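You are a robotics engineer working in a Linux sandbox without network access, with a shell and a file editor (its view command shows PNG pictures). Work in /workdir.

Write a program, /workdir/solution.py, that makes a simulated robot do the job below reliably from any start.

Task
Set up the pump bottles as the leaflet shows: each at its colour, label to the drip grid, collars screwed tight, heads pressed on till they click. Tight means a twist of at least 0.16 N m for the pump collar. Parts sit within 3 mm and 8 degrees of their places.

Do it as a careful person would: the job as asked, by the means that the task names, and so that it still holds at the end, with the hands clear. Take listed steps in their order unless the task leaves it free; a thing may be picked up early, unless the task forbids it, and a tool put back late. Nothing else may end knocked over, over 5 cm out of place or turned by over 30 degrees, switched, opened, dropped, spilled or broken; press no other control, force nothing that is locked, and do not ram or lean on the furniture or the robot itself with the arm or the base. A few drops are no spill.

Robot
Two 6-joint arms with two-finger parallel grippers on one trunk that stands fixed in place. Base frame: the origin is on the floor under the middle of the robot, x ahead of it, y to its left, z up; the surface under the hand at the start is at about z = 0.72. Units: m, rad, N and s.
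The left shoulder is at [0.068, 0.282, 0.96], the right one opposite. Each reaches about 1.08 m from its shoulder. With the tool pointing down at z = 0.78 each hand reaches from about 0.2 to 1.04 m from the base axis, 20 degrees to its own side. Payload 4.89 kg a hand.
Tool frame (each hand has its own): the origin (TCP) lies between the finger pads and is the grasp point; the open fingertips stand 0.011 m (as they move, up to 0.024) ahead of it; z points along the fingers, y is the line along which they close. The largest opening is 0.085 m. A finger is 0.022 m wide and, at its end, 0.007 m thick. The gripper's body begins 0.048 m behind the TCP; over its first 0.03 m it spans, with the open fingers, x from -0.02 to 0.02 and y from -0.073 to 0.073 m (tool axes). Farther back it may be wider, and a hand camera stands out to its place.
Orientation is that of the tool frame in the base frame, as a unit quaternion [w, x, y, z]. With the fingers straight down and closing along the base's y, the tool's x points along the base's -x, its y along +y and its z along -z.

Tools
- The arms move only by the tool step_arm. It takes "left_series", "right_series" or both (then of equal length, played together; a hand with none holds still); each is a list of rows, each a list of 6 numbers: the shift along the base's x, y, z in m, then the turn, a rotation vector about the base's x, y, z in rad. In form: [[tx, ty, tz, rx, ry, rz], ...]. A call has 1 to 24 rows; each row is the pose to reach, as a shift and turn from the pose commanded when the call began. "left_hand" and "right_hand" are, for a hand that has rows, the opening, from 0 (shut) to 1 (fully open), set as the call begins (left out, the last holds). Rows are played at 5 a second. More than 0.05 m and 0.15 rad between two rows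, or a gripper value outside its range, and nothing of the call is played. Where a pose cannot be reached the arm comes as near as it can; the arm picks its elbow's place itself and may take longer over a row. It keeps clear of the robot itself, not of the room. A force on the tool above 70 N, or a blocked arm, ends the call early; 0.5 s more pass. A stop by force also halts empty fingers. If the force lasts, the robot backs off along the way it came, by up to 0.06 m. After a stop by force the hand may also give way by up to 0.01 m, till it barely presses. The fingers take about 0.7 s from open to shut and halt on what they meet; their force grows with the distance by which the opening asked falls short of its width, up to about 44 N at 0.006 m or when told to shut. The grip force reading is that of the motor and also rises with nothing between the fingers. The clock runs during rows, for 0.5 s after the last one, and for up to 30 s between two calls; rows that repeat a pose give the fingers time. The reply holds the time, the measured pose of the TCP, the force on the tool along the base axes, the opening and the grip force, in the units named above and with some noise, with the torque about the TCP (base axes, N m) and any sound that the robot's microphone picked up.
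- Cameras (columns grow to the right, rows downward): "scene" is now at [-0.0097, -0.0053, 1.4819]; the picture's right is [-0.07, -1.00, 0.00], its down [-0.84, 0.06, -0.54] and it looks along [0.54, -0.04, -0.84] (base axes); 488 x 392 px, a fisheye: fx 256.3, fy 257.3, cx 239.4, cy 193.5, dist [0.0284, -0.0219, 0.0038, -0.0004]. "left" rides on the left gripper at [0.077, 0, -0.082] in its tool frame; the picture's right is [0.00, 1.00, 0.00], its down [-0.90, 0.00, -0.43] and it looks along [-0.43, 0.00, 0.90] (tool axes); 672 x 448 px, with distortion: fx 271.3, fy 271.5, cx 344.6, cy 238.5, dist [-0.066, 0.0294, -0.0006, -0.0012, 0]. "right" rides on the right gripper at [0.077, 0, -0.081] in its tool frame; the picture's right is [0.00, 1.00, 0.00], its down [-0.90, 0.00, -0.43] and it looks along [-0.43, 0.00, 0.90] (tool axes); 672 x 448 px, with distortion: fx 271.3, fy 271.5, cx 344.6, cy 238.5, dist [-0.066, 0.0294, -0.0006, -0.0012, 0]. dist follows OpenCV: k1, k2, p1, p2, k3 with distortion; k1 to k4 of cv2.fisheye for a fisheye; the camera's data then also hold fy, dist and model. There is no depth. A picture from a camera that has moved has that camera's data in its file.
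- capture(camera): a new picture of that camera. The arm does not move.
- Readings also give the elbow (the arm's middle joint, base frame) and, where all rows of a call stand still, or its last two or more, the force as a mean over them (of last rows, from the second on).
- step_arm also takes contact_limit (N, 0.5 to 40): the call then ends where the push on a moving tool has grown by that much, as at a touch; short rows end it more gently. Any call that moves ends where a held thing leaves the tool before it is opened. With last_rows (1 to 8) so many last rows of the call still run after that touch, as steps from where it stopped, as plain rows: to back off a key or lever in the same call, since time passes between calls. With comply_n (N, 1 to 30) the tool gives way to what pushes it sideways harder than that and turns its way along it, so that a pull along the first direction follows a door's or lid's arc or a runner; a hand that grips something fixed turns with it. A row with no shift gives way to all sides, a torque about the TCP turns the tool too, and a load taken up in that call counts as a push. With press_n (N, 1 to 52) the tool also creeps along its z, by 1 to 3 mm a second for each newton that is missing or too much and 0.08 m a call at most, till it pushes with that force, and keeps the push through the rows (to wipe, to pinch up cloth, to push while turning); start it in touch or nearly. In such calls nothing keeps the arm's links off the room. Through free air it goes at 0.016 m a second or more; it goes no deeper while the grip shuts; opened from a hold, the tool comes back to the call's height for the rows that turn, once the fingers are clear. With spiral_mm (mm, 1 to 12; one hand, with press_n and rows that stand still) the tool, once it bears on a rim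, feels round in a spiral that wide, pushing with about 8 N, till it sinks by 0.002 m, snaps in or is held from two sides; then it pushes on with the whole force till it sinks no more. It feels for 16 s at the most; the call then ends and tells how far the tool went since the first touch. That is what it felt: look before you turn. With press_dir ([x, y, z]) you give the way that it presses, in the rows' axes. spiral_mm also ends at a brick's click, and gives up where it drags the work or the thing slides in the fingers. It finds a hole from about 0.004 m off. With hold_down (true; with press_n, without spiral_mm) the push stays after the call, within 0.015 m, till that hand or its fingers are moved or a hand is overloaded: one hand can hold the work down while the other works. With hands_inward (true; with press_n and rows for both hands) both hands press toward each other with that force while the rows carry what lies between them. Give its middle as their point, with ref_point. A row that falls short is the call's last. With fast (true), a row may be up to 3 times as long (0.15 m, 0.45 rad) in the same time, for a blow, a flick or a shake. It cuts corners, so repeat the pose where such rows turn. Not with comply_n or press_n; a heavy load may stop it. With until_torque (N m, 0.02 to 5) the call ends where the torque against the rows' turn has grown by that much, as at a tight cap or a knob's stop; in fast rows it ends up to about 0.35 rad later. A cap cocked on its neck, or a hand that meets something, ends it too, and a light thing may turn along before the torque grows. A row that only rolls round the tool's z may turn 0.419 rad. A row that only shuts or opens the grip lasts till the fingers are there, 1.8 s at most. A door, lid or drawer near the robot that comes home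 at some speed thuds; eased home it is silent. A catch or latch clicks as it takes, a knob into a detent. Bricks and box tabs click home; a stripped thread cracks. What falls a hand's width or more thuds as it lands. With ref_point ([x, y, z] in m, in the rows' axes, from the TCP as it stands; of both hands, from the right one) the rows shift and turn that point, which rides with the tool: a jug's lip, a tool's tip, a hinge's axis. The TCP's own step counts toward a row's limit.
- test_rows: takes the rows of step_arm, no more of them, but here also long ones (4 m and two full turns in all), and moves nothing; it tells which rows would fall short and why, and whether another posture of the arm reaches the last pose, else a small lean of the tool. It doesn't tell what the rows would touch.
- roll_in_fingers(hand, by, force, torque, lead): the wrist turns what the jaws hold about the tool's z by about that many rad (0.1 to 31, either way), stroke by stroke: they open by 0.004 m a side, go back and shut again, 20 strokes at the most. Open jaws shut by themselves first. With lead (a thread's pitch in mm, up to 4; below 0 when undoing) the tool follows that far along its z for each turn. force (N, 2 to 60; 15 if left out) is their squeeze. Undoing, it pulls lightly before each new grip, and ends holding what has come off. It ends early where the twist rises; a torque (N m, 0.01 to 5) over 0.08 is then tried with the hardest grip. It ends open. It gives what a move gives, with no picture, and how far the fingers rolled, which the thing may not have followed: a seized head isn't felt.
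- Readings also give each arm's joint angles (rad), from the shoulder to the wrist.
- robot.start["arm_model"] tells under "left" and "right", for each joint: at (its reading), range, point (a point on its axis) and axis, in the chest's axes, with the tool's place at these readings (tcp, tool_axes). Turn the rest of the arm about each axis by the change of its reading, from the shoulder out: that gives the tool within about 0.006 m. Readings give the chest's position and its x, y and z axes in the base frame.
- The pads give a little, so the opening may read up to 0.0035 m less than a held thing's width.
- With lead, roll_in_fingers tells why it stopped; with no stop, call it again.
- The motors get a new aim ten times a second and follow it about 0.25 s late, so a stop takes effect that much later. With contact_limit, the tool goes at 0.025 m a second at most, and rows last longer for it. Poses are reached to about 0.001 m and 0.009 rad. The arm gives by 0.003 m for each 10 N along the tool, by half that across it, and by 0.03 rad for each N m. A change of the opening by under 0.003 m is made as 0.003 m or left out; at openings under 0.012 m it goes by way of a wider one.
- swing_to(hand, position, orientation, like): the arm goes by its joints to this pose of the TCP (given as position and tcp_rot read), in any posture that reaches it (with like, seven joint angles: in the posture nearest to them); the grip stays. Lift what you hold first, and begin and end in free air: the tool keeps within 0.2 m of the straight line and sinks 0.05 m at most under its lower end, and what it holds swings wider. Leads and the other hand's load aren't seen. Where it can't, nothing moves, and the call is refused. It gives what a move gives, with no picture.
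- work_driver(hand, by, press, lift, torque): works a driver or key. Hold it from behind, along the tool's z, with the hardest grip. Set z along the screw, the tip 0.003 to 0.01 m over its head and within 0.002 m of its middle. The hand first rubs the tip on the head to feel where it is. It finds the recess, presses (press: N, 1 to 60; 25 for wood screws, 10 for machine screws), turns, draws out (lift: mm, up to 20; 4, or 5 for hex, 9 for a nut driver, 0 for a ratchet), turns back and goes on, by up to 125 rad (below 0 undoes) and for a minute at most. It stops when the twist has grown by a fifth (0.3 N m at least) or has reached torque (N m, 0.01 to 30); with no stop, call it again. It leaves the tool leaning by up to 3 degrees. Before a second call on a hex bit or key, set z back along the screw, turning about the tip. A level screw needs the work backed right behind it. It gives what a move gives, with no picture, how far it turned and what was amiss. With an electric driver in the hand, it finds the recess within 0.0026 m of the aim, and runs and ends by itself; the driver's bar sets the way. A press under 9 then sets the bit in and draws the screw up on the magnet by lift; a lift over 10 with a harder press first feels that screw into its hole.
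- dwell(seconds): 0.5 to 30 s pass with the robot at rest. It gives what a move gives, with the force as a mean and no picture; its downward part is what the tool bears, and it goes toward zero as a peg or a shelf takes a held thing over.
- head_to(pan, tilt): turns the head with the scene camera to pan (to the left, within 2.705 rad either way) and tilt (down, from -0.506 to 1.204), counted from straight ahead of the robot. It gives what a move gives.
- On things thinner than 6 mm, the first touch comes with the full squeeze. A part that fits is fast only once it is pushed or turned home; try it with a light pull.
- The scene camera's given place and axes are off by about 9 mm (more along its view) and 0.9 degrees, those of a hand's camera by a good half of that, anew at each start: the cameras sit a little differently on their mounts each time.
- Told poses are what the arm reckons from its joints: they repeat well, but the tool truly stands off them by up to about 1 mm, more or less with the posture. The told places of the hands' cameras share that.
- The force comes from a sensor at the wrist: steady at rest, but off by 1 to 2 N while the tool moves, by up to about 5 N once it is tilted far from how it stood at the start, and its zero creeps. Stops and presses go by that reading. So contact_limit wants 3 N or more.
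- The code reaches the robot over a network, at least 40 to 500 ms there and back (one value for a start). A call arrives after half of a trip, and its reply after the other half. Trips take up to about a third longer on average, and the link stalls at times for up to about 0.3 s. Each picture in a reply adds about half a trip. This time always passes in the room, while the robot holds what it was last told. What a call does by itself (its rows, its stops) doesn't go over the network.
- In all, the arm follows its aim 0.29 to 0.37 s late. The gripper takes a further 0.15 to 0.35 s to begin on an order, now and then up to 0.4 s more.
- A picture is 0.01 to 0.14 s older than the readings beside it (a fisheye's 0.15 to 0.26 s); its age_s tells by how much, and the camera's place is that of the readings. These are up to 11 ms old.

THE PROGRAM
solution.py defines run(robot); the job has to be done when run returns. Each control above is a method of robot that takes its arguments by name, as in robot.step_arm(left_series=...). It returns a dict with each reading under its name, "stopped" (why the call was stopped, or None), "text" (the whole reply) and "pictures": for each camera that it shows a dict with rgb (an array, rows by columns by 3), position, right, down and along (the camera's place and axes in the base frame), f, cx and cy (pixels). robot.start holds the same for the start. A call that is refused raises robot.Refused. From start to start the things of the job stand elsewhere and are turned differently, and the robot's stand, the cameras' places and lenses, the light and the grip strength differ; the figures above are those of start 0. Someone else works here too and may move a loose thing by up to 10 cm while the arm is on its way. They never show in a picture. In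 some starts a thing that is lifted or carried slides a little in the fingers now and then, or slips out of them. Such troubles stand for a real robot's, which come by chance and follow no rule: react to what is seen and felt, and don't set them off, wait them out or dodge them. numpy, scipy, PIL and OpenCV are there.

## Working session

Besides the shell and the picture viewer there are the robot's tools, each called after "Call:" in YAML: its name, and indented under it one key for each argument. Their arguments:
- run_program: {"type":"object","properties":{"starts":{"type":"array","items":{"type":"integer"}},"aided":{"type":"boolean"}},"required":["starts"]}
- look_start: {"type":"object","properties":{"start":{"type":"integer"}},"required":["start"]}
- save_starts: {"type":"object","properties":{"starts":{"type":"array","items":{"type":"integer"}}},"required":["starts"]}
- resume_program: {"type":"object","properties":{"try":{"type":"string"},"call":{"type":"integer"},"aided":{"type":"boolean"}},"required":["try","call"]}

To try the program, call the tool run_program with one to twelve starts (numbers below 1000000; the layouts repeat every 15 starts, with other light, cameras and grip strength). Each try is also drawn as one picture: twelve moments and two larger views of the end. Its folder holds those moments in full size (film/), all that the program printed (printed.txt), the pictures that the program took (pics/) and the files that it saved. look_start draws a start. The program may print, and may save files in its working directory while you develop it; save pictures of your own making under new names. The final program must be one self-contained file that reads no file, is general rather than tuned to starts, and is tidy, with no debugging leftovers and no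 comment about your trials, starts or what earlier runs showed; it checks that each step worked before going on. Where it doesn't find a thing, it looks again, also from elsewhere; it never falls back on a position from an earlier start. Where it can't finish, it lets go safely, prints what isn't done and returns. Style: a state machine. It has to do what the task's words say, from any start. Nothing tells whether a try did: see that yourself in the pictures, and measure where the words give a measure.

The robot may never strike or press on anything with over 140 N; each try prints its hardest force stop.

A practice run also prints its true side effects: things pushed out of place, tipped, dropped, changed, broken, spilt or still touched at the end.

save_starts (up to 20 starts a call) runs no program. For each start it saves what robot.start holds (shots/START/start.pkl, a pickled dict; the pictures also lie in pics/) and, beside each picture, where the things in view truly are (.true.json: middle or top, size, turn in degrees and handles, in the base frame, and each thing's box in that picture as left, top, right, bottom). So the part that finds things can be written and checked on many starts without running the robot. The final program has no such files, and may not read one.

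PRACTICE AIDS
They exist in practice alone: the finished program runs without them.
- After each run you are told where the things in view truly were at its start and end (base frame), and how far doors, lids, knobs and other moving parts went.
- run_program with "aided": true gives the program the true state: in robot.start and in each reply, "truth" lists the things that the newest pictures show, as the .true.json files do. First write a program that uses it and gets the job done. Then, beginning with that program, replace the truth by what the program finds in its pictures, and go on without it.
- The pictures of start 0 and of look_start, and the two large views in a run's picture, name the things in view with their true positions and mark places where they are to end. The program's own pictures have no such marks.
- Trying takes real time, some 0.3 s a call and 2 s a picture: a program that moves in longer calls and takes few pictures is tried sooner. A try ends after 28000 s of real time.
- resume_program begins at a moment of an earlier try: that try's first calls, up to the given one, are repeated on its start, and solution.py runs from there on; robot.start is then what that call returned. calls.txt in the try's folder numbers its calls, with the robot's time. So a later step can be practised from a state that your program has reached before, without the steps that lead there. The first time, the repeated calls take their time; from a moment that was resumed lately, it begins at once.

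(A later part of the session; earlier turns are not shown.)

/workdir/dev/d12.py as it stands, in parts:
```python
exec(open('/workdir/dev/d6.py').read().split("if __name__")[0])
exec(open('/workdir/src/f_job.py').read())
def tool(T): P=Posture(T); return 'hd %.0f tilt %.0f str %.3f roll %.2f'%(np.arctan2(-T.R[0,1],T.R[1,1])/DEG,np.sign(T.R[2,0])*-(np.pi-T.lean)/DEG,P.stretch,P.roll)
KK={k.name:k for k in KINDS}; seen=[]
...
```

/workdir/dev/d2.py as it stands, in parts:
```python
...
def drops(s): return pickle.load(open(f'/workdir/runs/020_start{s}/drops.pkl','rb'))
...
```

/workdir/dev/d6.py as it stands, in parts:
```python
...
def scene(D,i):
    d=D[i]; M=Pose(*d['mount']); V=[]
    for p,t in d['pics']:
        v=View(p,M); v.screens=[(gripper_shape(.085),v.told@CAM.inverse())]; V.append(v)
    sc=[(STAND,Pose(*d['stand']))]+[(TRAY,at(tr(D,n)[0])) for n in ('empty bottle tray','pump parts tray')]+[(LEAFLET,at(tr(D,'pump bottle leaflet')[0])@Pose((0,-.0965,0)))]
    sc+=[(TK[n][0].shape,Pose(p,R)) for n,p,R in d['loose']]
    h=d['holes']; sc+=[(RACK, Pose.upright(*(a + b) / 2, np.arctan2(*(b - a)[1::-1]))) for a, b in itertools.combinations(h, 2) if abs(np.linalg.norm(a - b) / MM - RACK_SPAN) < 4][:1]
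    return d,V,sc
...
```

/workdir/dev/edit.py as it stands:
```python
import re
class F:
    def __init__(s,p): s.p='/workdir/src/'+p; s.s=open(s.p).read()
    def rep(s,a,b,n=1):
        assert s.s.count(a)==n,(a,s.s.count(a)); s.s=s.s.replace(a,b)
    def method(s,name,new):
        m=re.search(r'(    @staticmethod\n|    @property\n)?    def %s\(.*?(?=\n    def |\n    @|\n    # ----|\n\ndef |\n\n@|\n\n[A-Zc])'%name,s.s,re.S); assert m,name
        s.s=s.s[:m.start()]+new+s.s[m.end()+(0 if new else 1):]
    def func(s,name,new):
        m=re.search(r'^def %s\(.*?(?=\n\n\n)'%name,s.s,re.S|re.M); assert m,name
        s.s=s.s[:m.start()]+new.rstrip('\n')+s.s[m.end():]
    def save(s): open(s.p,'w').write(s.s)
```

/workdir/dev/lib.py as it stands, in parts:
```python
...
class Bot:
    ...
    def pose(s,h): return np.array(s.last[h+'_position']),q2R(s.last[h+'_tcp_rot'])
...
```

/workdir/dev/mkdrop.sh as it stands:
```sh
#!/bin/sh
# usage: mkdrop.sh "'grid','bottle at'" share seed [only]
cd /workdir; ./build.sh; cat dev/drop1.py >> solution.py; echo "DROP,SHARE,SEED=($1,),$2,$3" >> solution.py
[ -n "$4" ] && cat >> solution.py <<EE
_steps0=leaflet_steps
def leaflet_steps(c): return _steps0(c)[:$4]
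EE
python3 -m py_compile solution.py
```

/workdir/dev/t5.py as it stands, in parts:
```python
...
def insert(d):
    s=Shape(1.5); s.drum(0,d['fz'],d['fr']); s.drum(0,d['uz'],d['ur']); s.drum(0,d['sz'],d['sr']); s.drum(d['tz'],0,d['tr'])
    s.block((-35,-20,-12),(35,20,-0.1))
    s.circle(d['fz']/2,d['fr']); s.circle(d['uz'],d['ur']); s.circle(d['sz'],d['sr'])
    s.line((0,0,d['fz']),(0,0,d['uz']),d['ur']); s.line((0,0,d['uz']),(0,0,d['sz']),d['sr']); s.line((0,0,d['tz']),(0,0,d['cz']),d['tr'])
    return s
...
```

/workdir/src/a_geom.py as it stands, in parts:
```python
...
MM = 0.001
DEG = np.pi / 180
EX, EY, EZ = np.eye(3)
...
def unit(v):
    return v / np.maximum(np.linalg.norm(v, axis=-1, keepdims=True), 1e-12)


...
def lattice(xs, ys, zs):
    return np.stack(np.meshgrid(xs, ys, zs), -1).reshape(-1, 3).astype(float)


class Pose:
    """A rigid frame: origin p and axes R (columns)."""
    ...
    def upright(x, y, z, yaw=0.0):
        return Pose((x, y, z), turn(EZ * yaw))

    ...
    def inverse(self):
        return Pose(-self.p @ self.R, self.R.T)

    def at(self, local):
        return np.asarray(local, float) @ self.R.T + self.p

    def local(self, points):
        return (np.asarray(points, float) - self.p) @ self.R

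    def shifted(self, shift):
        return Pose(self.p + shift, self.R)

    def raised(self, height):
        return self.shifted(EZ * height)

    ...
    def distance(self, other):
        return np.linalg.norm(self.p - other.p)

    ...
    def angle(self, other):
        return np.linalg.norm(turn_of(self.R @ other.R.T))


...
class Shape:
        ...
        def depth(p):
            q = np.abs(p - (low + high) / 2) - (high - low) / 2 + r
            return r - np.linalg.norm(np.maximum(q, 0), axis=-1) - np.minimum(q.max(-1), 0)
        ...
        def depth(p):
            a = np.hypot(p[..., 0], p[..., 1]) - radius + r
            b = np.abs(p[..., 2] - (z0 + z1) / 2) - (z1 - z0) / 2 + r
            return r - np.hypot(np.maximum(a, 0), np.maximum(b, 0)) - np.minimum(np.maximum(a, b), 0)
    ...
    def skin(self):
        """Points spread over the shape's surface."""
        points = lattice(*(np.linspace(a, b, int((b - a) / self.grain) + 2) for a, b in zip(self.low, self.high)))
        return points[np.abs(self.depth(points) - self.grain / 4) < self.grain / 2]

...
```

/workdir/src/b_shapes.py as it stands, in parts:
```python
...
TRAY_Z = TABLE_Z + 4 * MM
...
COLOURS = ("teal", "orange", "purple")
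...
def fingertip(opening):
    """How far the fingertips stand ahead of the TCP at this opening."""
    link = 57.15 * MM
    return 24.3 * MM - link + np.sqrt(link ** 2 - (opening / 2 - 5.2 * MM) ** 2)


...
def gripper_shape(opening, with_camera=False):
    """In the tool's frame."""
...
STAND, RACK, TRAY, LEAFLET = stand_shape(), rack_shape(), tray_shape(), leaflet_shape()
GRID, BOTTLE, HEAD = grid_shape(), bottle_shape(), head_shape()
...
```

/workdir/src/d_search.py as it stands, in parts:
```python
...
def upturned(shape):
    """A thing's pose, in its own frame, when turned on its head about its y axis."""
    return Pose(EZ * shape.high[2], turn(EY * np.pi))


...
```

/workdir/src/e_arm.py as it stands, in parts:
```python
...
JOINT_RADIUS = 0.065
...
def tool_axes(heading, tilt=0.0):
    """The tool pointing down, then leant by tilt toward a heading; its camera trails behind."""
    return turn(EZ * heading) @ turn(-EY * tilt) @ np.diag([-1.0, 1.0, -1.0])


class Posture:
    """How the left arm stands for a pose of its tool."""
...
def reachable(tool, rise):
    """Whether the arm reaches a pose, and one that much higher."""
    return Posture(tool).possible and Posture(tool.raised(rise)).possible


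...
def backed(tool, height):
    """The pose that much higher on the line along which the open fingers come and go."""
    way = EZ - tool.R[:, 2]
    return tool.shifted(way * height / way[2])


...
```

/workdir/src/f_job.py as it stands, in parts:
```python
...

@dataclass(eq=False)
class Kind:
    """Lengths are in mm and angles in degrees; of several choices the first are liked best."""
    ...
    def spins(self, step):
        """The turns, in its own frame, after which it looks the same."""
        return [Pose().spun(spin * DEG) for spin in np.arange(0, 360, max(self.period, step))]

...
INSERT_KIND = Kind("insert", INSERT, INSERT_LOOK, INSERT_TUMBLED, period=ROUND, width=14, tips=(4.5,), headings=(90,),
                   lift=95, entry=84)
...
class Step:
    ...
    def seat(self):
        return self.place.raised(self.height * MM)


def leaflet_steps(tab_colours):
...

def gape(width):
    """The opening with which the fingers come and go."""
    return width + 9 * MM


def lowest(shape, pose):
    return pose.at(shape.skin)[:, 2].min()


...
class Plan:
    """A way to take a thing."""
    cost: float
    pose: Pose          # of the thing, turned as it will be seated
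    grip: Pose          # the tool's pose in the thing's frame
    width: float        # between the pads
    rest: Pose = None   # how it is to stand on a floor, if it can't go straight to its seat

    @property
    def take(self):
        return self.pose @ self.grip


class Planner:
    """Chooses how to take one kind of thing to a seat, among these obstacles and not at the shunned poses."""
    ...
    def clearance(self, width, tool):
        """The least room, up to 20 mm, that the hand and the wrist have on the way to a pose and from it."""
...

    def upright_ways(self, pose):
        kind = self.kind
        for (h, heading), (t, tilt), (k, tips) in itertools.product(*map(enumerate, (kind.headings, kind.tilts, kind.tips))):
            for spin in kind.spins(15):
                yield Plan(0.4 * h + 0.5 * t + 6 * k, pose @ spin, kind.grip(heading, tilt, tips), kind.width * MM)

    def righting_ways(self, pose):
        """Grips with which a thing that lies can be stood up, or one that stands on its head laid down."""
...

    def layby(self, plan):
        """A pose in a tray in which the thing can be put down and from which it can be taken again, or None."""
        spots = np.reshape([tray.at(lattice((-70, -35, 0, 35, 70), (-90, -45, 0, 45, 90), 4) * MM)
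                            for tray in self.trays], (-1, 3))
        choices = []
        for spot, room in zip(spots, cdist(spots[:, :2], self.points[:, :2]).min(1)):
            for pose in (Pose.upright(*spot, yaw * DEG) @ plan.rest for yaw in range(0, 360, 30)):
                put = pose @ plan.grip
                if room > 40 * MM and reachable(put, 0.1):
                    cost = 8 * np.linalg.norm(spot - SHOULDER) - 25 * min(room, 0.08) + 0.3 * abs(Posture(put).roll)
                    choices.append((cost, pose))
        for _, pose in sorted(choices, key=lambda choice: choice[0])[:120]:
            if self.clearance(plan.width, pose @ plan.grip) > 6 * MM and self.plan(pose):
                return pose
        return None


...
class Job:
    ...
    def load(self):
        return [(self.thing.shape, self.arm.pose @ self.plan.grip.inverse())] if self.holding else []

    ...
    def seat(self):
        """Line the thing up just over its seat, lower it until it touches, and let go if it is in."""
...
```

```bash
cd /workdir && cat > dev/d13.py <<'E'
src=open('/workdir/dev/d12.py').read(); exec(src.split("for s in map")[0])
def rooms(self,width,tool):
    gripper, joints = gripper_shape(round(gape(width), 3), True), Posture(tool).joints
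    points = self.points[self.points[:, 2] > lowest(gripper, tool)]
    r=[cdist(points, joints).min(initial=1)-JOINT_RADIUS, joints[:, 2].min() - TRAY_Z - JOINT_RADIUS,tool.at(gripper.skin[gripper.skin[:, 2] < -15 * MM])[:, 2].min() - TRAY_Z]
    points = points[np.linalg.norm(points - tool.p, axis=1) < 0.2]
    way = (tool, backed(tool, 0.03), backed(tool, 0.06), tool.raised(0.04))
    return (np.array(r+[-gripper.depth(pose.local(points)).max(initial=-20 * MM) for pose in way])*1e3).round().astype(int)
for a in sys.argv[1:]:
    s,i=map(int,a.split(':')); D=drops(s); TR=pickle.load(open(f'/workdir/dev/true{s}.pkl','rb'))
    d,V,sc=scene(D,i); kind=KK[d['kind']]; steps=leaflet_steps(COLOURS); st=Pose(*d['stand'])
    step=[x for x in steps if x.kind is kind][-1 if 'bottle' in d['kind'] else 1]
    first=[k for k,x in enumerate(steps) if x.kind.shape is kind.shape][0]
    sc=sc+[(x.kind.shape,st@x.seat) for x in steps[:first]]
    P=Pose(*TR[s,i][0][:2]); pl=Planner(kind,st@step.seat,sc,[]); last=None; print(a,d['kind'],'lowest %.4f'%lowest(kind.tumbled.shape,P))
    for plan in pl.righting_ways(P):
        if last is None or last.angle(plan.take)>.01: print('  ',tool(plan.take),'w%.1f'%(plan.width*1e3),reachable(plan.take,kind.lift*MM),rooms(pl,plan.width,plan.take))
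        last=plan.take
E
python3 dev/d13.py 15:4 15:10 15:2 24:1 24:2 19:5; python3 -c "
exec(open('/workdir/dev/base.py').read())
print(len(gripper_shape(.03,True).skin),len(STAND.skin),len(LEAFLET.skin),len(TRAY.skin),len(BOTTLE.skin))"
```

```text
15:4 insert lowest 0.7202
   hd -79 tilt 23 str 0.514 roll -1.05 w13.0 True [ 62 116  36  -4   9  20   8]
   hd -79 tilt 38 str 0.483 roll -1.08 w13.0 True [67 93 15 -4 14 20 12]
   hd -79 tilt 8 str 0.558 roll -0.99 w13.0 True [ 55 129  40  -4   8  15   8]
   hd 101 tilt -38 str 0.483 roll 2.06 w13.0 True [67 93 28 -4 14 20 12]
   hd 101 tilt -23 str 0.514 roll 2.09 w13.0 True [ 62 116  35  -4   9  20   8]
   hd 101 tilt -53 str 0.469 roll 2.07 w13.0 True [55 58 18 -3 13 20 17]
15:10 head lowest 0.7179
   hd 98 tilt 28 str 0.623 roll 2.29 w36.0 True [ 51 107  33  -3   6  20  17]
   hd 98 tilt 43 str 0.675 roll 2.44 w36.0 True [ 7 79  0 -8 -3 -7  6]
   hd 98 tilt 13 str 0.572 roll 2.17 w36.0 True [ 54 122  38  -3   7  20  17]
   hd -82 tilt -43 str 0.675 roll -0.70 w36.0 True [ 7 79 24 -4  6 19 17]
   hd -82 tilt -28 str 0.623 roll -0.85 w36.0 True [ 51 107  33  -3   6  20  17]
   hd -82 tilt -58 str 0.726 roll -0.51 w36.0 True [-37  42  14  -6   5  20  17]
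15:2 teal bottle lowest 0.7244
   hd -126 tilt 30 str 0.960 roll -2.46 w23.5 False [ 49 117  43 -10  -7  -5  -6]
   hd -126 tilt 45 str 1.006 roll -2.59 w23.5 False [61 88  9 -7 -5 -2 -5]
   hd -126 tilt 15 str 0.914 roll -2.37 w23.5 False [ 38 136  51 -16 -11  -5  -7]
   hd 54 tilt -45 str 1.006 roll 0.55 w23.5 False [61 88 34 -7 -5 -2 -5]
   hd 54 tilt -30 str 0.960 roll 0.68 w23.5 False [ 49 117  44 -10  -7  -5  -6]
   hd 54 tilt -60 str 1.052 roll 0.39 w23.5 False [76 49 24 -5 -4  2 -5]
24:1 orange bottle lowest 0.7192
   hd 100 tilt 30 str 0.958 roll 2.36 w23.5 False [-43 112  38 -19 -14 -15 -17]
   hd 100 tilt 45 str 1.009 roll 2.49 w23.5 False [-59  83   4 -25 -26 -26 -23]
   hd 100 tilt 15 str 0.907 roll 2.25 w23.5 False [  1 131  46 -21 -24 -20 -20]
   hd -80 tilt -45 str 1.009 roll -0.65 w23.5 False [-59  83  29 -25 -26 -26 -23]
   hd -80 tilt -30 str 0.958 roll -0.78 w23.5 False [-43 112  39 -19 -14 -11  -7]
   hd -80 tilt -60 str 1.059 roll -0.47 w24.0 False [-59  44  19 -15 -15 -15 -29]
24:2 teal bottle lowest 0.7244
   hd -118 tilt 30 str 0.940 roll -2.26 w23.5 False [ 43 117  43 -19  -7  -5 -10]
   hd -118 tilt 45 str 0.975 roll -2.40 w23.5 False [ 51  87   9 -12  -5  -2  -6]
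   hd -118 tilt 15 str 0.908 roll -2.15 w23.5 False [ 34 136  51 -14 -18  -5 -10]
   hd 62 tilt -45 str 0.975 roll 0.74 w23.5 False [ 51  87  34 -12  -5  -2  -6]
   hd 62 tilt -30 str 0.940 roll 0.89 w23.5 False [ 43 117  44 -19  -7  -5 -10]
   hd 62 tilt -60 str 1.014 roll 0.54 w23.5 False [63 49 24 -6 -4  0 -6]
19:5 insert lowest 0.7186
   hd 89 tilt 22 str 0.650 roll 2.15 w13.0 True [ 38 116  35 -19 -10   0  -5]
   hd 89 tilt 37 str 0.696 roll 2.29 w13.5 True [ 29  92  15 -14 -16  -5  -9]
   hd 89 tilt 7 str 0.605 roll 2.04 w13.0 True [ 43 129  40 -19  -5   9   0]
   hd -91 tilt -37 str 0.696 roll -0.85 w13.5 True [ 29  92  27 -14 -16  -5  -9]
   hd -91 tilt -22 str 0.650 roll -0.99 w13.0 True [ 38 116  35 -19 -10   0  -5]
   hd -91 tilt -52 str 0.743 roll -0.67 w13.0 True [  9  58  17  -9 -16  -4 -18]
4737 7226 3644 2600 1418
```

```bash
cd /workdir && python3 - <<'E'
import sys; sys.path.insert(0,'dev')
from edit import F
f=F('f_job.py')
i=f.s.index("    def upright_ways(self"); j=f.s.index("    def layby(self")
f.s=f.s[:i]+'''    def usual_ways(self, pose):
        """Grips with which a thing that is about upright goes straight to its seat."""
        kind = self.kind
        for (h, heading), (t, tilt), (k, tips) in itertools.product(*map(enumerate, (kind.headings, kind.tilts, kind.tips))):
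            for spin in kind.spins(15):
                yield Plan(0.4 * h + 0.5 * t + 6 * k, pose @ spin, kind.grip(heading, tilt, tips), kind.width * MM)

    def righting_ways(self, pose):
        """Grips with which a thing that lies can be stood up, or one that stands on its head laid down."""
        tips = self.kind.tips[:1]
        if pose.lean > UPTURNED:
            yield from self.ways(pose, {30: -60, -60: 30}, tips)
        elif self.kind is not INSERT_KIND:
            yield from self.ways(pose, {tilt: tilt for tilt in RIGHTING_TILTS}, tips)
        else:
            for plan in self.ways(pose, {tilt: tilt for tilt in RIGHTING_TILTS}, tips):
                yield from (Plan(plan.cost, pose @ spin, spin.inverse() @ plan.grip, plan.width) for spin in self.kind.spins(30))

    def shifting_ways(self, pose):
        """Grips with which a thing can only be moved, as it is, to where there is more room."""
        kind = self.kind
        if LYING < pose.lean < UPTURNED:
            tilts = {tilt + side: tilt for tilt in (0, 15, 30, -15, -30, 40) for side in (-90, 90)}
            yield from self.ways(pose, tilts, np.arange(kind.tips[0], kind.shape.low[2] / MM, -30))
        elif kind is not INSERT_KIND:
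            yield from self.ways(pose, {tilt: tilt for tilt in (0, 15, 30)}, kind.tips)

    def ways(self, pose, tilts, all_tips):
        """Grips on a thing in any pose. The tilts lead from the tool's tilt on the thing to that at putting it down."""
        kind, shape = self.kind, self.kind.tumbled.shape
        frame, headings = upturned(shape) if pose.lean > UPTURNED else Pose(), range(0, 360, 15)
        if LYING < pose.lean < UPTURNED:
            headings = np.arctan2(pose.R[2, 1], pose.R[2, 0]) / DEG + np.array([0, 180, -25, 25, 155, 205])
        corners = lattice((-11, 11), (-20, 20), fingertip(kind.width * MM) / MM) * MM
        for heading, (t, tilt), tips in itertools.product(headings, enumerate(tilts), all_tips):
            take = pose @ frame @ kind.grip(heading, tilt, tips)
            take = take.raised(max(lowest(shape, pose) + 1.5 * MM - take.at(corners)[:, 2].min(), 0))
            if take.R[2, 2] < -0.3 and reachable(take, 0):
                for grip, width in self.pinch(pose.inverse() @ take):
                    rest = Pose(R=tool_axes(0, tilts[tilt] * DEG)) @ grip.inverse()
                    rest = rest.shifted(-np.r_[rest.at(shape.middle)[:2], lowest(shape, rest)])
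                    awkward = rest.at(shape.middle)[2] + np.linalg.norm(grip.p - shape.middle) / 3
                    yield Plan(0.3 * t + 10 * abs(take.R[2, 1]) + awkward / (5 * MM), pose, grip, width, rest)

    def pinch(self, grip):
        """The grip centred on what lies between the pads, and the width of that; nothing if they can't hold it."""
        tip = fingertip(self.kind.width * MM) / MM
        points = lattice(np.arange(-11, 12, 2), np.arange(-40, 40, 0.5), tip - np.arange(0, 30, 1.5)) * MM
        met = points[self.kind.tumbled.shape.depth(grip.at(points)) > -0.25 * MM]
        if len(met):
            first, last = (met[np.abs(met[:, 1] - y) < 0.7 * MM].mean(0) for y in (met[:, 1].min(), met[:, 1].max()))
            width = np.ptp(met[:, 1])
            if (self.kind.width - 1.5) * MM < width < 50 * MM and unit(last - first)[1] > 0.95:
                yield grip @ Pose(EY * (first + last) / 2), width

    def best(self, ways):
        """The best of the ways that the arm can follow, with room for the hand, or None."""
        kind, plans = self.kind, []
        for plan in ways:
            take = plan.take
            if reachable(take, kind.lift * MM) and (plan.rest or reachable(self.seat @ plan.grip, (kind.entry + 10) * MM)):
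                plan.cost += abs(Posture(take).roll)
                plan.cost += 4 * sum(take.distance(other) < 4 * MM and take.angle(other) < 0.4 for other in self.shunned)
                plans.append(plan)
        while plans:
            plan = min(plans, key=lambda plan: plan.cost)
            if plan.room is None:
                plan.room = self.clearance(plan.width, plan.take)
                plan.cost += max(12 - plan.room / MM, 0) ** 2 / 8
                if plan.room > 0:
                    continue
            elif self.layby(plan) if plan.rest else self.clearance(plan.width, self.seat @ plan.grip) > 1 * MM:
                return plan
            plans.remove(plan)
        return None

    def onward(self, pose):
        """The best way to bring the thing from this pose to its seat, or nearer to standing upright."""
        return self.best(self.usual_ways(pose) if pose.lean < LYING else self.righting_ways(pose))

    def plan(self, pose):
        return self.onward(pose) or self.best(self.shifting_ways(pose))

'''+f.s[j:]
f.rep("> 6 * MM and self.plan(pose):","> 6 * MM and self.onward(pose):")
f.rep('''@dataclass
class Plan:''','''@dataclass(eq=False)
class Plan:''')
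f.rep('''straight to its seat

    @property
    def take''','''straight to its seat
    room: float = None  # around the hand as it takes the thing

    @property
    def take''')
f.rep('''def gape(width):''','''LYING, UPTURNED = 50 * DEG, 130 * DEG     # the leans from which a thing counts as such
RIGHTING_TILTS = (45, 60, 30, -60, -45, -75)


def gape(width):''')
f.save()
E
(python3 dev/d12.py 15 17 > /tmp/o1.txt 2>&1 & python3 dev/d12.py 19 24 > /tmp/o2.txt 2>&1; wait); cat /tmp/o1.txt /tmp/o2.txt | grep -v "0.[01]s .*seat"
```

```text
15 1 bottle [-27. 144.  23.] r0.86 l90 0.2s hd -106 tilt -30 str 0.788 roll -1.39 c17.4 w24.0 -> [0.93 0.34 0.72] l0 hd -0 tilt 60 str 0.590 roll -0.04
15 2 bottle [-287.  223.   28.] r0.92 l90 0.7s hd 54 tilt 30 str 0.781 roll 0.95 c8.5 w45.0 -> [0.9  0.29 0.75] l90 hd 60 tilt 30 str 0.713 roll 1.08
15 3 bottle [-257.  119.   42.] r0.88 l90 0.2s hd 118 tilt -45 str 0.628 roll 1.76 c17.7 w24.0 -> [0.93 0.34 0.72] l0 hd 0 tilt 45 str 0.605 roll -0.06
15 4 insert [169. -40.   9.] r0.71 l83 3.2s hd 97 tilt -44 str 0.439 roll 1.97 c28.7 w14.0 -> seat hd 20 tilt 45 str 0.536 roll 0.60
15 5 insert [-59.  16.  40.] r0.75 l115 1.5s NONE
15 6 insert [306.  26.  17.] r0.87 l98 0.5s hd -35 tilt -8 str 0.790 roll 0.01 c4.0 w14.5 -> [0.94 0.36 0.74] l90 hd 60 tilt 0 str 0.765 roll 0.97
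15 7 collar [-54. 105.  18.] r0.83 l91 2.5s hd -176 tilt -25 str 0.750 roll -2.74 c11.8 w32.0 -> [ 0.55 -0.07  0.74] l90 hd 90 tilt 0 str 0.572 roll 2.15
15 8 collar [206. -89.  13.] r0.70 l178 6.1s hd -126 tilt 32 str 0.583 roll -1.89 c14.2 w32.0 -> [0.93 0.35 0.74] l90 hd 90 tilt -60 str 0.782 roll 0.98
15 10 head [ 69. -99.   8.] r0.64 l88 2.5s hd 99 tilt 37 str 0.556 roll 2.47 c28.1 w37.0 -> [0.48 0.   0.72] l0 hd -120 tilt -60 str 0.599 roll -0.88
15 11 head [ 76. -53.  22.] r0.69 l92 13.8s hd 24 tilt 44 str 0.446 roll 0.92 c24.9 w36.5 -> [ 0.48 -0.07  0.73] l90 hd -0 tilt 40 str 0.447 roll 0.69
15 12 head [237. -90.  11.] r0.71 l87 2.1s hd -139 tilt 36 str 0.515 roll -2.13 c18.2 w20.5 -> [ 0.48 -0.06  0.72] l0 hd -120 tilt -60 str 0.655 roll -0.81
17 1 bottle [-19. 194.  21.] r0.89 l90 1.6s hd -17 tilt 15 str 0.764 roll 0.01 c6.8 w45.0 -> [0.91 0.28 0.75] l90 hd 60 tilt 15 str 0.748 roll 1.06
17 3 bottle [-375.  298.   38.] r1.06 l91 0.0s NONE
17 4 insert [-59.  16.  38.] r0.79 l115 0.9s NONE
17 6 insert [177.  12.  15.] r0.79 l96 3.8s hd 40 tilt -6 str 0.686 roll 1.17 c6.3 w14.5 -> [0.95 0.35 0.74] l90 hd 60 tilt 0 str 0.781 roll 0.98
19 3 bottle [-397.  234.   32.] r0.98 l98 0.1s NONE
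19 5 insert [171.  -5.   9.] r0.69 l82 3.7s hd -91 tilt 8 str 0.548 roll -1.23 c6.6 w14.0 -> [0.87 0.39 0.74] l90 hd -30 tilt -0 str 0.690 roll -0.67
19 6 insert [194.  44.  14.] r0.72 l95 3.5s hd -127 tilt 32 str 0.747 roll -1.89 c39.3 w14.0 -> seat hd 58 tilt -75 str 0.765 roll 0.30
19 7 collar [-39.  17.  49.] r0.71 l4 6.0s NONE
19 8 collar [37. 12. 49.] r0.69 l5 6.0s NONE
19 9 collar [232. -62.  12.] r0.63 l2 4.9s hd -24 tilt 23 str 0.419 roll 0.06 c9.6 w32.0 -> seat hd -28 tilt 25 str 0.509 roll -0.36
19 10 head [ 295. -141.   14.] r0.56 l179 18.2s hd 59 tilt -61 str 0.443 roll 0.90 c4.6 w35.5 -> [0.4  0.06 0.74] l90 hd -30 tilt 30 str 0.268 roll 0.04
19 11 head [ 70. -29.  24.] r0.64 l175 15.3s hd -5 tilt 5 str 0.506 roll 0.14 c3.9 w21.0 -> [0.45 0.05 0.74] l180 hd -30 tilt 0 str 0.424 roll -0.01
19 12 head [180.  43.   9.] r0.73 l178 36.2s hd -23 tilt 2 str 0.611 roll -0.00 c4.1 w21.0 -> [0.46 0.04 0.74] l180 hd -30 tilt -0 str 0.440 roll -0.01
24 1 bottle [-50. 144.  23.] r0.89 l90 0.7s hd -80 tilt 15 str 0.774 roll -1.07 c7.8 w45.0 -> [0.91 0.24 0.75] l90 hd 60 tilt 15 str 0.752 roll 1.11
24 2 bottle [-352.   12.   28.] r0.95 l90 0.2s NONE
24 3 bottle [-426.  166.   30.] r1.08 l90 0.0s NONE
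24 5 insert [71. 55. 48.] r0.80 l79 2.2s NONE
24 6 insert [87. 29. 43.] r0.78 l85 2.4s NONE
24 7 collar [137.  12.  17.] r0.75 l150 4.2s hd 29 tilt 9 str 0.603 roll 1.01 c15.8 w32.0 -> [0.94 0.29 0.74] l90 hd 90 tilt -60 str 0.781 roll 1.08
24 8 collar [138.  52.  17.] r0.79 l139 4.5s NONE
24 9 collar [200.  37.  12.] r0.77 l178 5.0s hd -12 tilt 30 str 0.558 roll 0.43 c5.5 w32.0 -> [ 0.52 -0.16  0.74] l90 hd -150 tilt -60 str 0.640 roll -1.64
24 11 head [ 52. -26.  21.] r0.73 l89 1.7s NONE
24 12 head [226.  36.  13.] r0.76 l178 6.8s hd -78 tilt 29 str 0.543 roll -0.77 c5.3 w21.0 -> [ 0.52 -0.11  0.74] l90 hd -120 tilt -60 str 0.704 roll -0.83
```

```bash
cd /workdir && cat > /tmp/x.py <<'E'
src=open('/workdir/dev/d13.py').read(); exec(src.split("for a in sys")[0])
_r=reachable
for a in sys.argv[1:]:
    s,i=map(int,a.split(':')); D=drops(s); TR=pickle.load(open(f'/workdir/dev/true{s}.pkl','rb'))
    d,V,sc=scene(D,i); kind=KK[d['kind']]; st=Pose(*d['stand'])
    P=Pose(*TR[s,i][0][:2]); pl=Planner(kind,st,sc,[]); print(a,d['kind'],P.p.round(3),'az %.0f'%(np.arctan2(P.R[1,2],P.R[0,2])/DEG),'bearing %.0f'%(Posture(Pose(P.p,tool_axes(0))).bearing/DEG))
    reachable=lambda t,r: True
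    L=sorted(pl.shifting_ways(P),key=lambda p:Posture(p.take).stretch)
    for plan in [p for p in L if abs(Posture(p.take).roll)<2.8][:7]: print('  ',tool(plan.take),'w%.1f'%(plan.width*1e3),(plan.grip.p*1e3).round(),rooms(pl,plan.width,plan.take))
E
python3 /tmp/x.py 17:3 19:3 24:2 24:3; python3 - <<'E'
import json,glob,numpy as np
R=[]
for f in sorted(glob.glob('/workdir/shots/*/pics/*scene*.true.json')+glob.glob('/workdir/shots/*/*scene*.true.json'))[:15]:
    T=json.load(open(f)); T=T if isinstance(T,list) else T.get('things',T)
    print(f.split('/')[3],[ (o['name'][:6],round(float(np.hypot(o['centre'][0]-.06,o['centre'][1]-.42)),2),round(float(np.hypot(o['centre'][0]-.06,o['centre'][1]+.42)),2)) for o in T if o['name'].endswith(' bottle')])
E
```

```text
17:3 purple bottle [1.112 0.318 0.758] az -25 bearing 2
   hd -25 tilt 39 str 0.827 roll -0.44 w46.0 [-0. 11.  3.] [191 110  34  20  20  20  20]
   hd -25 tilt 29 str 0.854 roll -0.46 w46.0 [-0. 13.  7.] [212 130  56  20  20  20  20]
   hd 155 tilt -29 str 0.854 roll 2.68 w46.0 [-0. 13.  7.] [212 130  56  20  20  20  20]
   hd -25 tilt 39 str 0.856 roll -0.42 w46.0 [-0. 11. 33.] [191 110  34  20  20  20  20]
   hd 155 tilt -29 str 0.883 roll 2.69 w46.0 [-0. 13. 37.] [213 130  55  20  20  20  20]
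   hd -25 tilt 29 str 0.883 roll -0.45 w46.0 [-0. 13. 37.] [213 130  56  20  20  20  20]
   hd -25 tilt 39 str 0.884 roll -0.41 w46.0 [-0. 11. 63.] [192 109  33  20  20  20  20]
19:3 purple bottle [1.043 0.448 0.759] az -12 bearing 9
   hd 168 tilt -7 str 0.948 roll 2.79 w48.0 [ -1.  14. 104.] [264 139  50  20  20  20  20]
   hd -12 tilt 7 str 0.948 roll -0.35 w48.0 [ -1.  14. 104.] [264 139  50  20  20  20  20]
   hd 171 tilt -26 str 0.972 roll 2.77 w47.0 [  1.  14. 104.] [140 123  32  20  20  20  20]
   hd -9 tilt 26 str 0.972 roll -0.37 w47.0 [  1.  14. 104.] [140 123  32  20  20  20  20]
   hd -16 tilt -26 str 0.994 roll -0.26 w24.0 [ -9.  12. 110.] [131 121  31  20  20  20  20]
   hd -12 tilt -8 str 1.017 roll -0.33 w24.0 [ -3.  14. 110.] [144 139  50  20  20  20  20]
   hd 171 tilt 26 str 1.046 roll 2.69 w24.0 [  3.  15. 111.] [154 121  31  20  20  20  20]
24:2 teal bottle [0.986 0.193 0.748] az 62 bearing -6
   hd -118 tilt 25 str 0.784 roll -2.09 w24.0 [ 13.  -6. 110.] [ 71 125  35 -13  -1   4  -5]
   hd 62 tilt -25 str 0.784 roll 1.05 w24.0 [ 13.  -6. 110.] [ 71 125  35 -13  -1   4  -5]
   hd -118 tilt 29 str 0.812 roll -2.20 w24.0 [ 13.  -6. 116.] [ 70 119  30 -13  -1   5  -6]
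   hd 62 tilt -29 str 0.812 roll 0.94 w24.0 [ 13.  -6. 116.] [ 70 119  30 -13  -1   5  -6]
   hd 62 tilt 40 str 0.820 roll 1.26 w45.0 [11. -0.  3.] [ 91 101  23  20  20  20  20]
   hd -118 tilt -30 str 0.823 roll -1.89 w45.0 [13. -0.  7.] [121 120  45  20  20  20  20]
   hd 62 tilt 30 str 0.823 roll 1.25 w45.0 [13. -0.  7.] [121 120  46  20  20  20  20]
24:3 purple bottle [1.111 0.169 0.749] az 1 bearing -6
   hd 1 tilt 46 str 0.878 roll -0.09 w46.0 [11.  0.  3.] [51 78 15 16 20 20 20]
   hd 1 tilt 38 str 0.905 roll 0.00 w46.0 [13.  0.  7.] [ 70 106  28  17  20  20  20]
   hd 1 tilt 46 str 0.906 roll -0.10 w46.0 [11.  0. 33.] [62 78 15 12 20 20 20]
   hd 1 tilt 38 str 0.933 roll -0.01 w46.0 [13.  0. 37.] [ 53 106  27  20  20  20  20]
   hd 1 tilt 46 str 0.935 roll -0.11 w46.0 [11.  0. 63.] [51 77 14  2 20 20 20]
   hd 1 tilt 29 str 0.960 roll 0.13 w46.0 [14.  0. 14.] [ 45 122  34  19  20  20  20]
   hd 1 tilt 38 str 0.962 roll -0.01 w46.0 [13.  0. 67.] [ 38 106  27  20  20  20  20]
0 [('teal b', 0.98, 1.21), ('orange', 0.94, 1.14), ('purple', 1.02, 1.28)]
1 [('teal b', 0.92, 1.13), ('orange', 0.88, 1.06), ('purple', 0.96, 1.2)]
10 [('teal b', 0.89, 1.19), ('orange', 0.84, 1.11), ('purple', 0.94, 1.26)]
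11 [('teal b', 1.01, 1.23), ('orange', 0.98, 1.16), ('purple', 1.05, 1.29)]
12 [('teal b', 0.96, 1.13), ('orange', 0.92, 1.06), ('purple', 1.01, 1.21)]
13 [('teal b', 0.92, 1.17), ('orange', 0.88, 1.1), ('purple', 0.97, 1.24)]
14 [('teal b', 0.93, 1.19), ('orange', 0.89, 1.12), ('purple', 0.99, 1.26)]
2 [('teal b', 0.99, 1.2), ('orange', 0.94, 1.13), ('purple', 1.04, 1.27)]
3 [('teal b', 1.01, 1.27), ('orange', 0.97, 1.2), ('purple', 1.06, 1.34)]
4 [('teal b', 0.89, 1.19), ('orange', 0.85, 1.12), ('purple', 0.94, 1.26)]
5 [('teal b', 0.92, 1.12), ('orange', 0.88, 1.05), ('purple', 0.97, 1.19)]
6 [('teal b', 0.93, 1.15), ('orange', 0.88, 1.07), ('purple', 0.98, 1.22)]
7 [('teal b', 0.99, 1.16), ('orange', 0.95, 1.09), ('purple', 1.03, 1.23)]
8 [('teal b', 0.95, 1.16), ('orange', 0.91, 1.09), ('purple', 0.98, 1.23)]
9 [('teal b', 0.99, 1.17), ('orange', 0.95, 1.1), ('purple', 1.04, 1.24)]
```

```bash
cd /workdir && python3 - <<'E'
import sys; sys.path.insert(0,'dev')
from edit import F
f=F('f_job.py')
f.rep("(0, 15, 30, -15, -30, 40)","(0, 15, 30, -15, -30, 40, 50)")
f.rep('''            headings = np.arctan2(pose.R[2, 1], pose.R[2, 0]) / DEG + np.array([0, 180, -25, 25, 155, 205])
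''','''            level = np.arctan2(pose.R[2, 1], pose.R[2, 0]) / DEG
            headings = [level + aside for aside in (0, 180, -25, 25, 155, 205)] + [0, 90, 180, 270]
''')
f.save()
E
python3 dev/d12.py 17 | grep bottle; dev/mkdrop.sh "'grid','bottle at'" 1 0 4
```

```text
17 1 bottle [-19. 194.  21.] r0.89 l90 2.0s hd -17 tilt 15 str 0.764 roll 0.01 c6.8 w45.0 -> [0.91 0.28 0.75] l90 hd 60 tilt 15 str 0.748 roll 1.06
17 2 bottle [-104.   42.   97.] r0.80 l0 0.0s hd 14 tilt 20 str 0.632 roll 0.42 c0.4 w24.0 -> seat hd 15 tilt 20 str 0.617 roll 0.48
17 3 bottle [-375.  298.   38.] r1.06 l91 0.0s NONE
1915 solution.py
```

Call:
run_program:
  starts: [16,19,25]

```text
start 16: the program crashed; ended at 26 s after 13 calls; force stops 0; side effects: none; picture: runs/021_start16/film.png
truly, at the start (base frame, m): bamboo bottle stand middle [0.684, 0.075, 0.74], turned -117.0 degrees; teal bottle middle [0.966, 0.251, 0.781], turned -134.0 degrees; pump insert middle [0.603, -0.136, 0.786], turned -135.0 degrees; orange bottle middle [0.916, 0.199, 0.781], turned -134.0 degrees; pump insert middle [0.557, -0.182, 0.786], turned -135.0 degrees; purple bottle middle [1.016, 0.304, 0.781], turned -134.0 degrees; pump insert middle [0.511, -0.228, 0.786], turned -135.0 degrees; drip grid middle [0.905, 0.334, 0.731], turned 44.0 degrees; pump collar middle [0.542, -0.071, 0.732], turned -135.0 degrees; pump head middle [0.485, -0.014, 0.733], turned -135.0 degrees; pump collar middle [0.494, -0.119, 0.732], turned -135.0 degrees; pump head middle [0.437, -0.062, 0.733], turned -135.0 degrees; pump collar middle [0.445, -0.167, 0.732], turned -135.0 degrees; pump head middle [0.389, -0.111, 0.733], turned -135.0 degrees; pump parts tray middle [0.497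, -0.122, 0.766], turned -135.0 degrees; pump bottle leaflet middle [0.954, -0.131, 0.853], turned -128.0 degrees
truly, at the end (base frame, m): bamboo bottle stand middle [0.684, 0.075, 0.74], turned -117.0 degrees; teal bottle middle [0.966, 0.251, 0.781], turned -134.0 degrees; pump insert middle [0.603, -0.136, 0.786], turned -135.0 degrees; orange bottle middle [0.916, 0.199, 0.781], turned -134.0 degrees; pump insert middle [0.557, -0.182, 0.786], turned -135.0 degrees; purple bottle middle [1.016, 0.304, 0.781], turned -134.0 degrees; pump insert middle [0.511, -0.228, 0.786], turned -135.0 degrees; drip grid middle [0.905, 0.334, 0.731], turned 44.0 degrees; pump collar middle [0.542, -0.071, 0.732], turned -135.0 degrees; pump head middle [0.485, -0.014, 0.733], turned -135.0 degrees; pump collar middle [0.494, -0.119, 0.732], turned -135.0 degrees; pump head middle [0.437, -0.062, 0.733], turned -135.0 degrees; pump collar middle [0.445, -0.167, 0.732], turned -135.0 degrees; pump head middle [0.389, -0.111, 0.733], turned -135.0 degrees; empty bottle tray middle [0.922, 0.293, 0.728], turned -134.0 degrees
Traceback (most recent call last):
  File "solution.py", line 1853, in run
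    Job(robot).run()
    ~~~~~~~~~~~~~~^^
  File "solution.py", line 1368, in run
    state = getattr(self, state.name.lower())()
  File "solution.py", line 1904, in w
    _job[0]=s; _say(name.upper(),s.visits[State[name.upper()]],s.step.name if s.step else ''); return m(s)
                                                                                                      ~^^^
  File "solution.py", line 1529, in survey
    fits = [fit for view in self.views for fit in find(look, [view], *TABLE_CIRCLE, freedoms=freedoms)]
                                                  ~~~~^^^^^^^^^^^^^^^^^^^^^^^^^^^^^^^^^^^^^^^^^^^^^^^^
  File "solution.py", line 1871, in find
    _depth[0]+=1; t=_time.process_time(); r=_find(look,views,*a,**k); _depth[0]-=1
                                            ~~~~~^^^^^^^^^^^^^^^^^^^
  File "solution.py", line 762, in find
    return distinct(fits, look.support, look.shape, look.spacing)
  File "solution.py", line 742, in distinct
    middle = fit.pose.at(shape.middle)
                         ^^^^^^^^^^^^
AttributeError: 'Assembly' object has no attribute 'middle'

start 19: the program crashed; ended at 23 s after 13 calls; force stops 0; side effects: none; picture: runs/021_start19/film.png
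truly, at the start (base frame, m): bamboo bottle stand middle [0.706, 0.196, 0.74], turned -118.0 degrees; teal bottle middle [0.953, 0.365, 0.781], turned -130.0 degrees; pump insert middle [0.565, -0.034, 0.786], turned -137.0 degrees; orange bottle middle [0.907, 0.309, 0.781], turned -130.0 degrees; pump insert middle [0.517, -0.079, 0.786], turned -137.0 degrees; purple bottle middle [1.0, 0.421, 0.781], turned -130.0 degrees; pump insert middle [0.47, -0.123, 0.786], turned -137.0 degrees; drip grid middle [0.861, 0.442, 0.731], turned -130.0 degrees; pump collar middle [0.506, 0.034, 0.732], turned -137.0 degrees; pump head middle [0.452, 0.092, 0.733], turned -137.0 degrees; pump collar middle [0.456, -0.012, 0.732], turned -137.0 degrees; pump head middle [0.402, 0.046, 0.733], turned -137.0 degrees; pump collar middle [0.406, -0.059, 0.732], turned -137.0 degrees; pump head middle [0.352, 0.0, 0.733], turned -137.0 degrees; pump parts tray middle [0.46, -0.016, 0.766], turned -137.0 degrees; pump bottle leaflet middle [0.868, -0.035, 0.853], turned -139.0 degrees
truly, at the end (base frame, m): bamboo bottle stand middle [0.706, 0.196, 0.74], turned -118.0 degrees; teal bottle middle [0.953, 0.365, 0.781], turned -130.0 degrees; pump insert middle [0.565, -0.034, 0.786], turned -137.0 degrees; orange bottle middle [0.907, 0.309, 0.781], turned -130.0 degrees; pump insert middle [0.517, -0.079, 0.786], turned -137.0 degrees; purple bottle middle [1.0, 0.421, 0.781], turned -130.0 degrees; pump insert middle [0.47, -0.123, 0.786], turned -137.0 degrees; drip grid middle [0.861, 0.442, 0.731], turned -130.0 degrees; pump collar middle [0.506, 0.034, 0.732], turned -137.0 degrees; pump head middle [0.452, 0.092, 0.733], turned -137.0 degrees; pump collar middle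 [0.456, -0.012, 0.732], turned -137.0 degrees; pump head middle [0.402, 0.046, 0.733], turned -137.0 degrees; pump collar middle [0.406, -0.059, 0.732], turned -137.0 degrees; pump head middle [0.352, 0.0, 0.733], turned -137.0 degrees; empty bottle tray middle [0.907, 0.404, 0.728], turned -130.0 degrees
Traceback (most recent call last):
  File "solution.py", line 1853, in run
    Job(robot).run()
    ~~~~~~~~~~~~~~^^
  File "solution.py", line 1368, in run
    state = getattr(self, state.name.lower())()
  File "solution.py", line 1904, in w
    _job[0]=s; _say(name.upper(),s.visits[State[name.upper()]],s.step.name if s.step else ''); return m(s)
                                                                                                      ~^^^
  File "solution.py", line 1529, in survey
    fits = [fit for view in self.views for fit in find(look, [view], *TABLE_CIRCLE, freedoms=freedoms)]
                                                  ~~~~^^^^^^^^^^^^^^^^^^^^^^^^^^^^^^^^^^^^^^^^^^^^^^^^
  File "solution.py", line 1871, in find
    _depth[0]+=1; t=_time.process_time(); r=_find(look,views,*a,**k); _depth[0]-=1
                                            ~~~~~^^^^^^^^^^^^^^^^^^^
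  File "solution.py", line 762, in find
    return distinct(fits, look.support, look.shape, look.spacing)
  File "solution.py", line 742, in distinct
    middle = fit.pose.at(shape.middle)
                         ^^^^^^^^^^^^
AttributeError: 'Assembly' object has no attribute 'middle'

start 25: the program crashed; ended at 28 s after 13 calls; force stops 0; side effects: none; picture: runs/021_start25/film.png
truly, at the start (base frame, m): bamboo bottle stand middle [0.733, 0.206, 0.74], turned -124.0 degrees; teal bottle middle [0.948, 0.366, 0.781], turned -136.0 degrees; pump insert middle [0.569, -0.032, 0.786], turned -136.0 degrees; orange bottle middle [0.896, 0.316, 0.781], turned -136.0 degrees; pump insert middle [0.523, -0.078, 0.786], turned -136.0 degrees; purple bottle middle [1.001, 0.416, 0.781], turned -136.0 degrees; pump insert middle [0.476, -0.123, 0.786], turned -136.0 degrees; drip grid middle [0.855, 0.434, 0.731], turned -147.0 degrees; pump collar middle [0.509, 0.034, 0.732], turned -136.0 degrees; pump head middle [0.453, 0.091, 0.733], turned -136.0 degrees; pump collar middle [0.46, -0.013, 0.732], turned -136.0 degrees; pump head middle [0.404, 0.044, 0.733], turned -136.0 degrees; pump collar middle [0.411, -0.061, 0.732], turned -136.0 degrees; pump head middle [0.356, -0.004, 0.733], turned -136.0 degrees; pump parts tray middle [0.463, -0.017, 0.766], turned -136.0 degrees; empty bottle tray middle [0.907, 0.409, 0.728], turned -136.0 degrees
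truly, at the end (base frame, m): bamboo bottle stand middle [0.733, 0.206, 0.74], turned -124.0 degrees; teal bottle middle [0.948, 0.366, 0.781], turned -136.0 degrees; pump insert middle [0.569, -0.032, 0.786], turned -136.0 degrees; orange bottle middle [0.896, 0.316, 0.781], turned -136.0 degrees; pump insert middle [0.523, -0.078, 0.786], turned -136.0 degrees; purple bottle middle [1.001, 0.416, 0.781], turned -136.0 degrees; pump insert middle [0.476, -0.123, 0.786], turned -136.0 degrees; drip grid middle [0.855, 0.434, 0.731], turned -147.0 degrees; pump collar middle [0.509, 0.034, 0.732], turned -136.0 degrees; pump head middle [0.453, 0.091, 0.733], turned -136.0 degrees; pump collar middle [0.46, -0.013, 0.732], turned -136.0 degrees; pump head middle [0.404, 0.044, 0.733], turned -136.0 degrees; pump collar middle [0.411, -0.061, 0.732], turned -136.0 degrees; pump head middle [0.356, -0.004, 0.733], turned -136.0 degrees; empty bottle tray middle [0.907, 0.409, 0.728], turned -136.0 degrees
Traceback (most recent call last):
  File "solution.py", line 1853, in run
    Job(robot).run()
    ~~~~~~~~~~~~~~^^
  File "solution.py", line 1368, in run
    state = getattr(self, state.name.lower())()
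  File "solution.py", line 1904, in w
    _job[0]=s; _say(name.upper(),s.visits[State[name.upper()]],s.step.name if s.step else ''); return m(s)
                                                                                                      ~^^^
  File "solution.py", line 1529, in survey
    fits = [fit for view in self.views for fit in find(look, [view], *TABLE_CIRCLE, freedoms=freedoms)]
                                                  ~~~~^^^^^^^^^^^^^^^^^^^^^^^^^^^^^^^^^^^^^^^^^^^^^^^^
  File "solution.py", line 1871, in find
    _depth[0]+=1; t=_time.process_time(); r=_find(look,views,*a,**k); _depth[0]-=1
                                            ~~~~~^^^^^^^^^^^^^^^^^^^
  File "solution.py", line 762, in find
    return distinct(fits, look.support, look.shape, look.spacing)
  File "solution.py", line 742, in distinct
    middle = fit.pose.at(shape.middle)
                         ^^^^^^^^^^^^
AttributeError: 'Assembly' object has no attribute 'middle'
```

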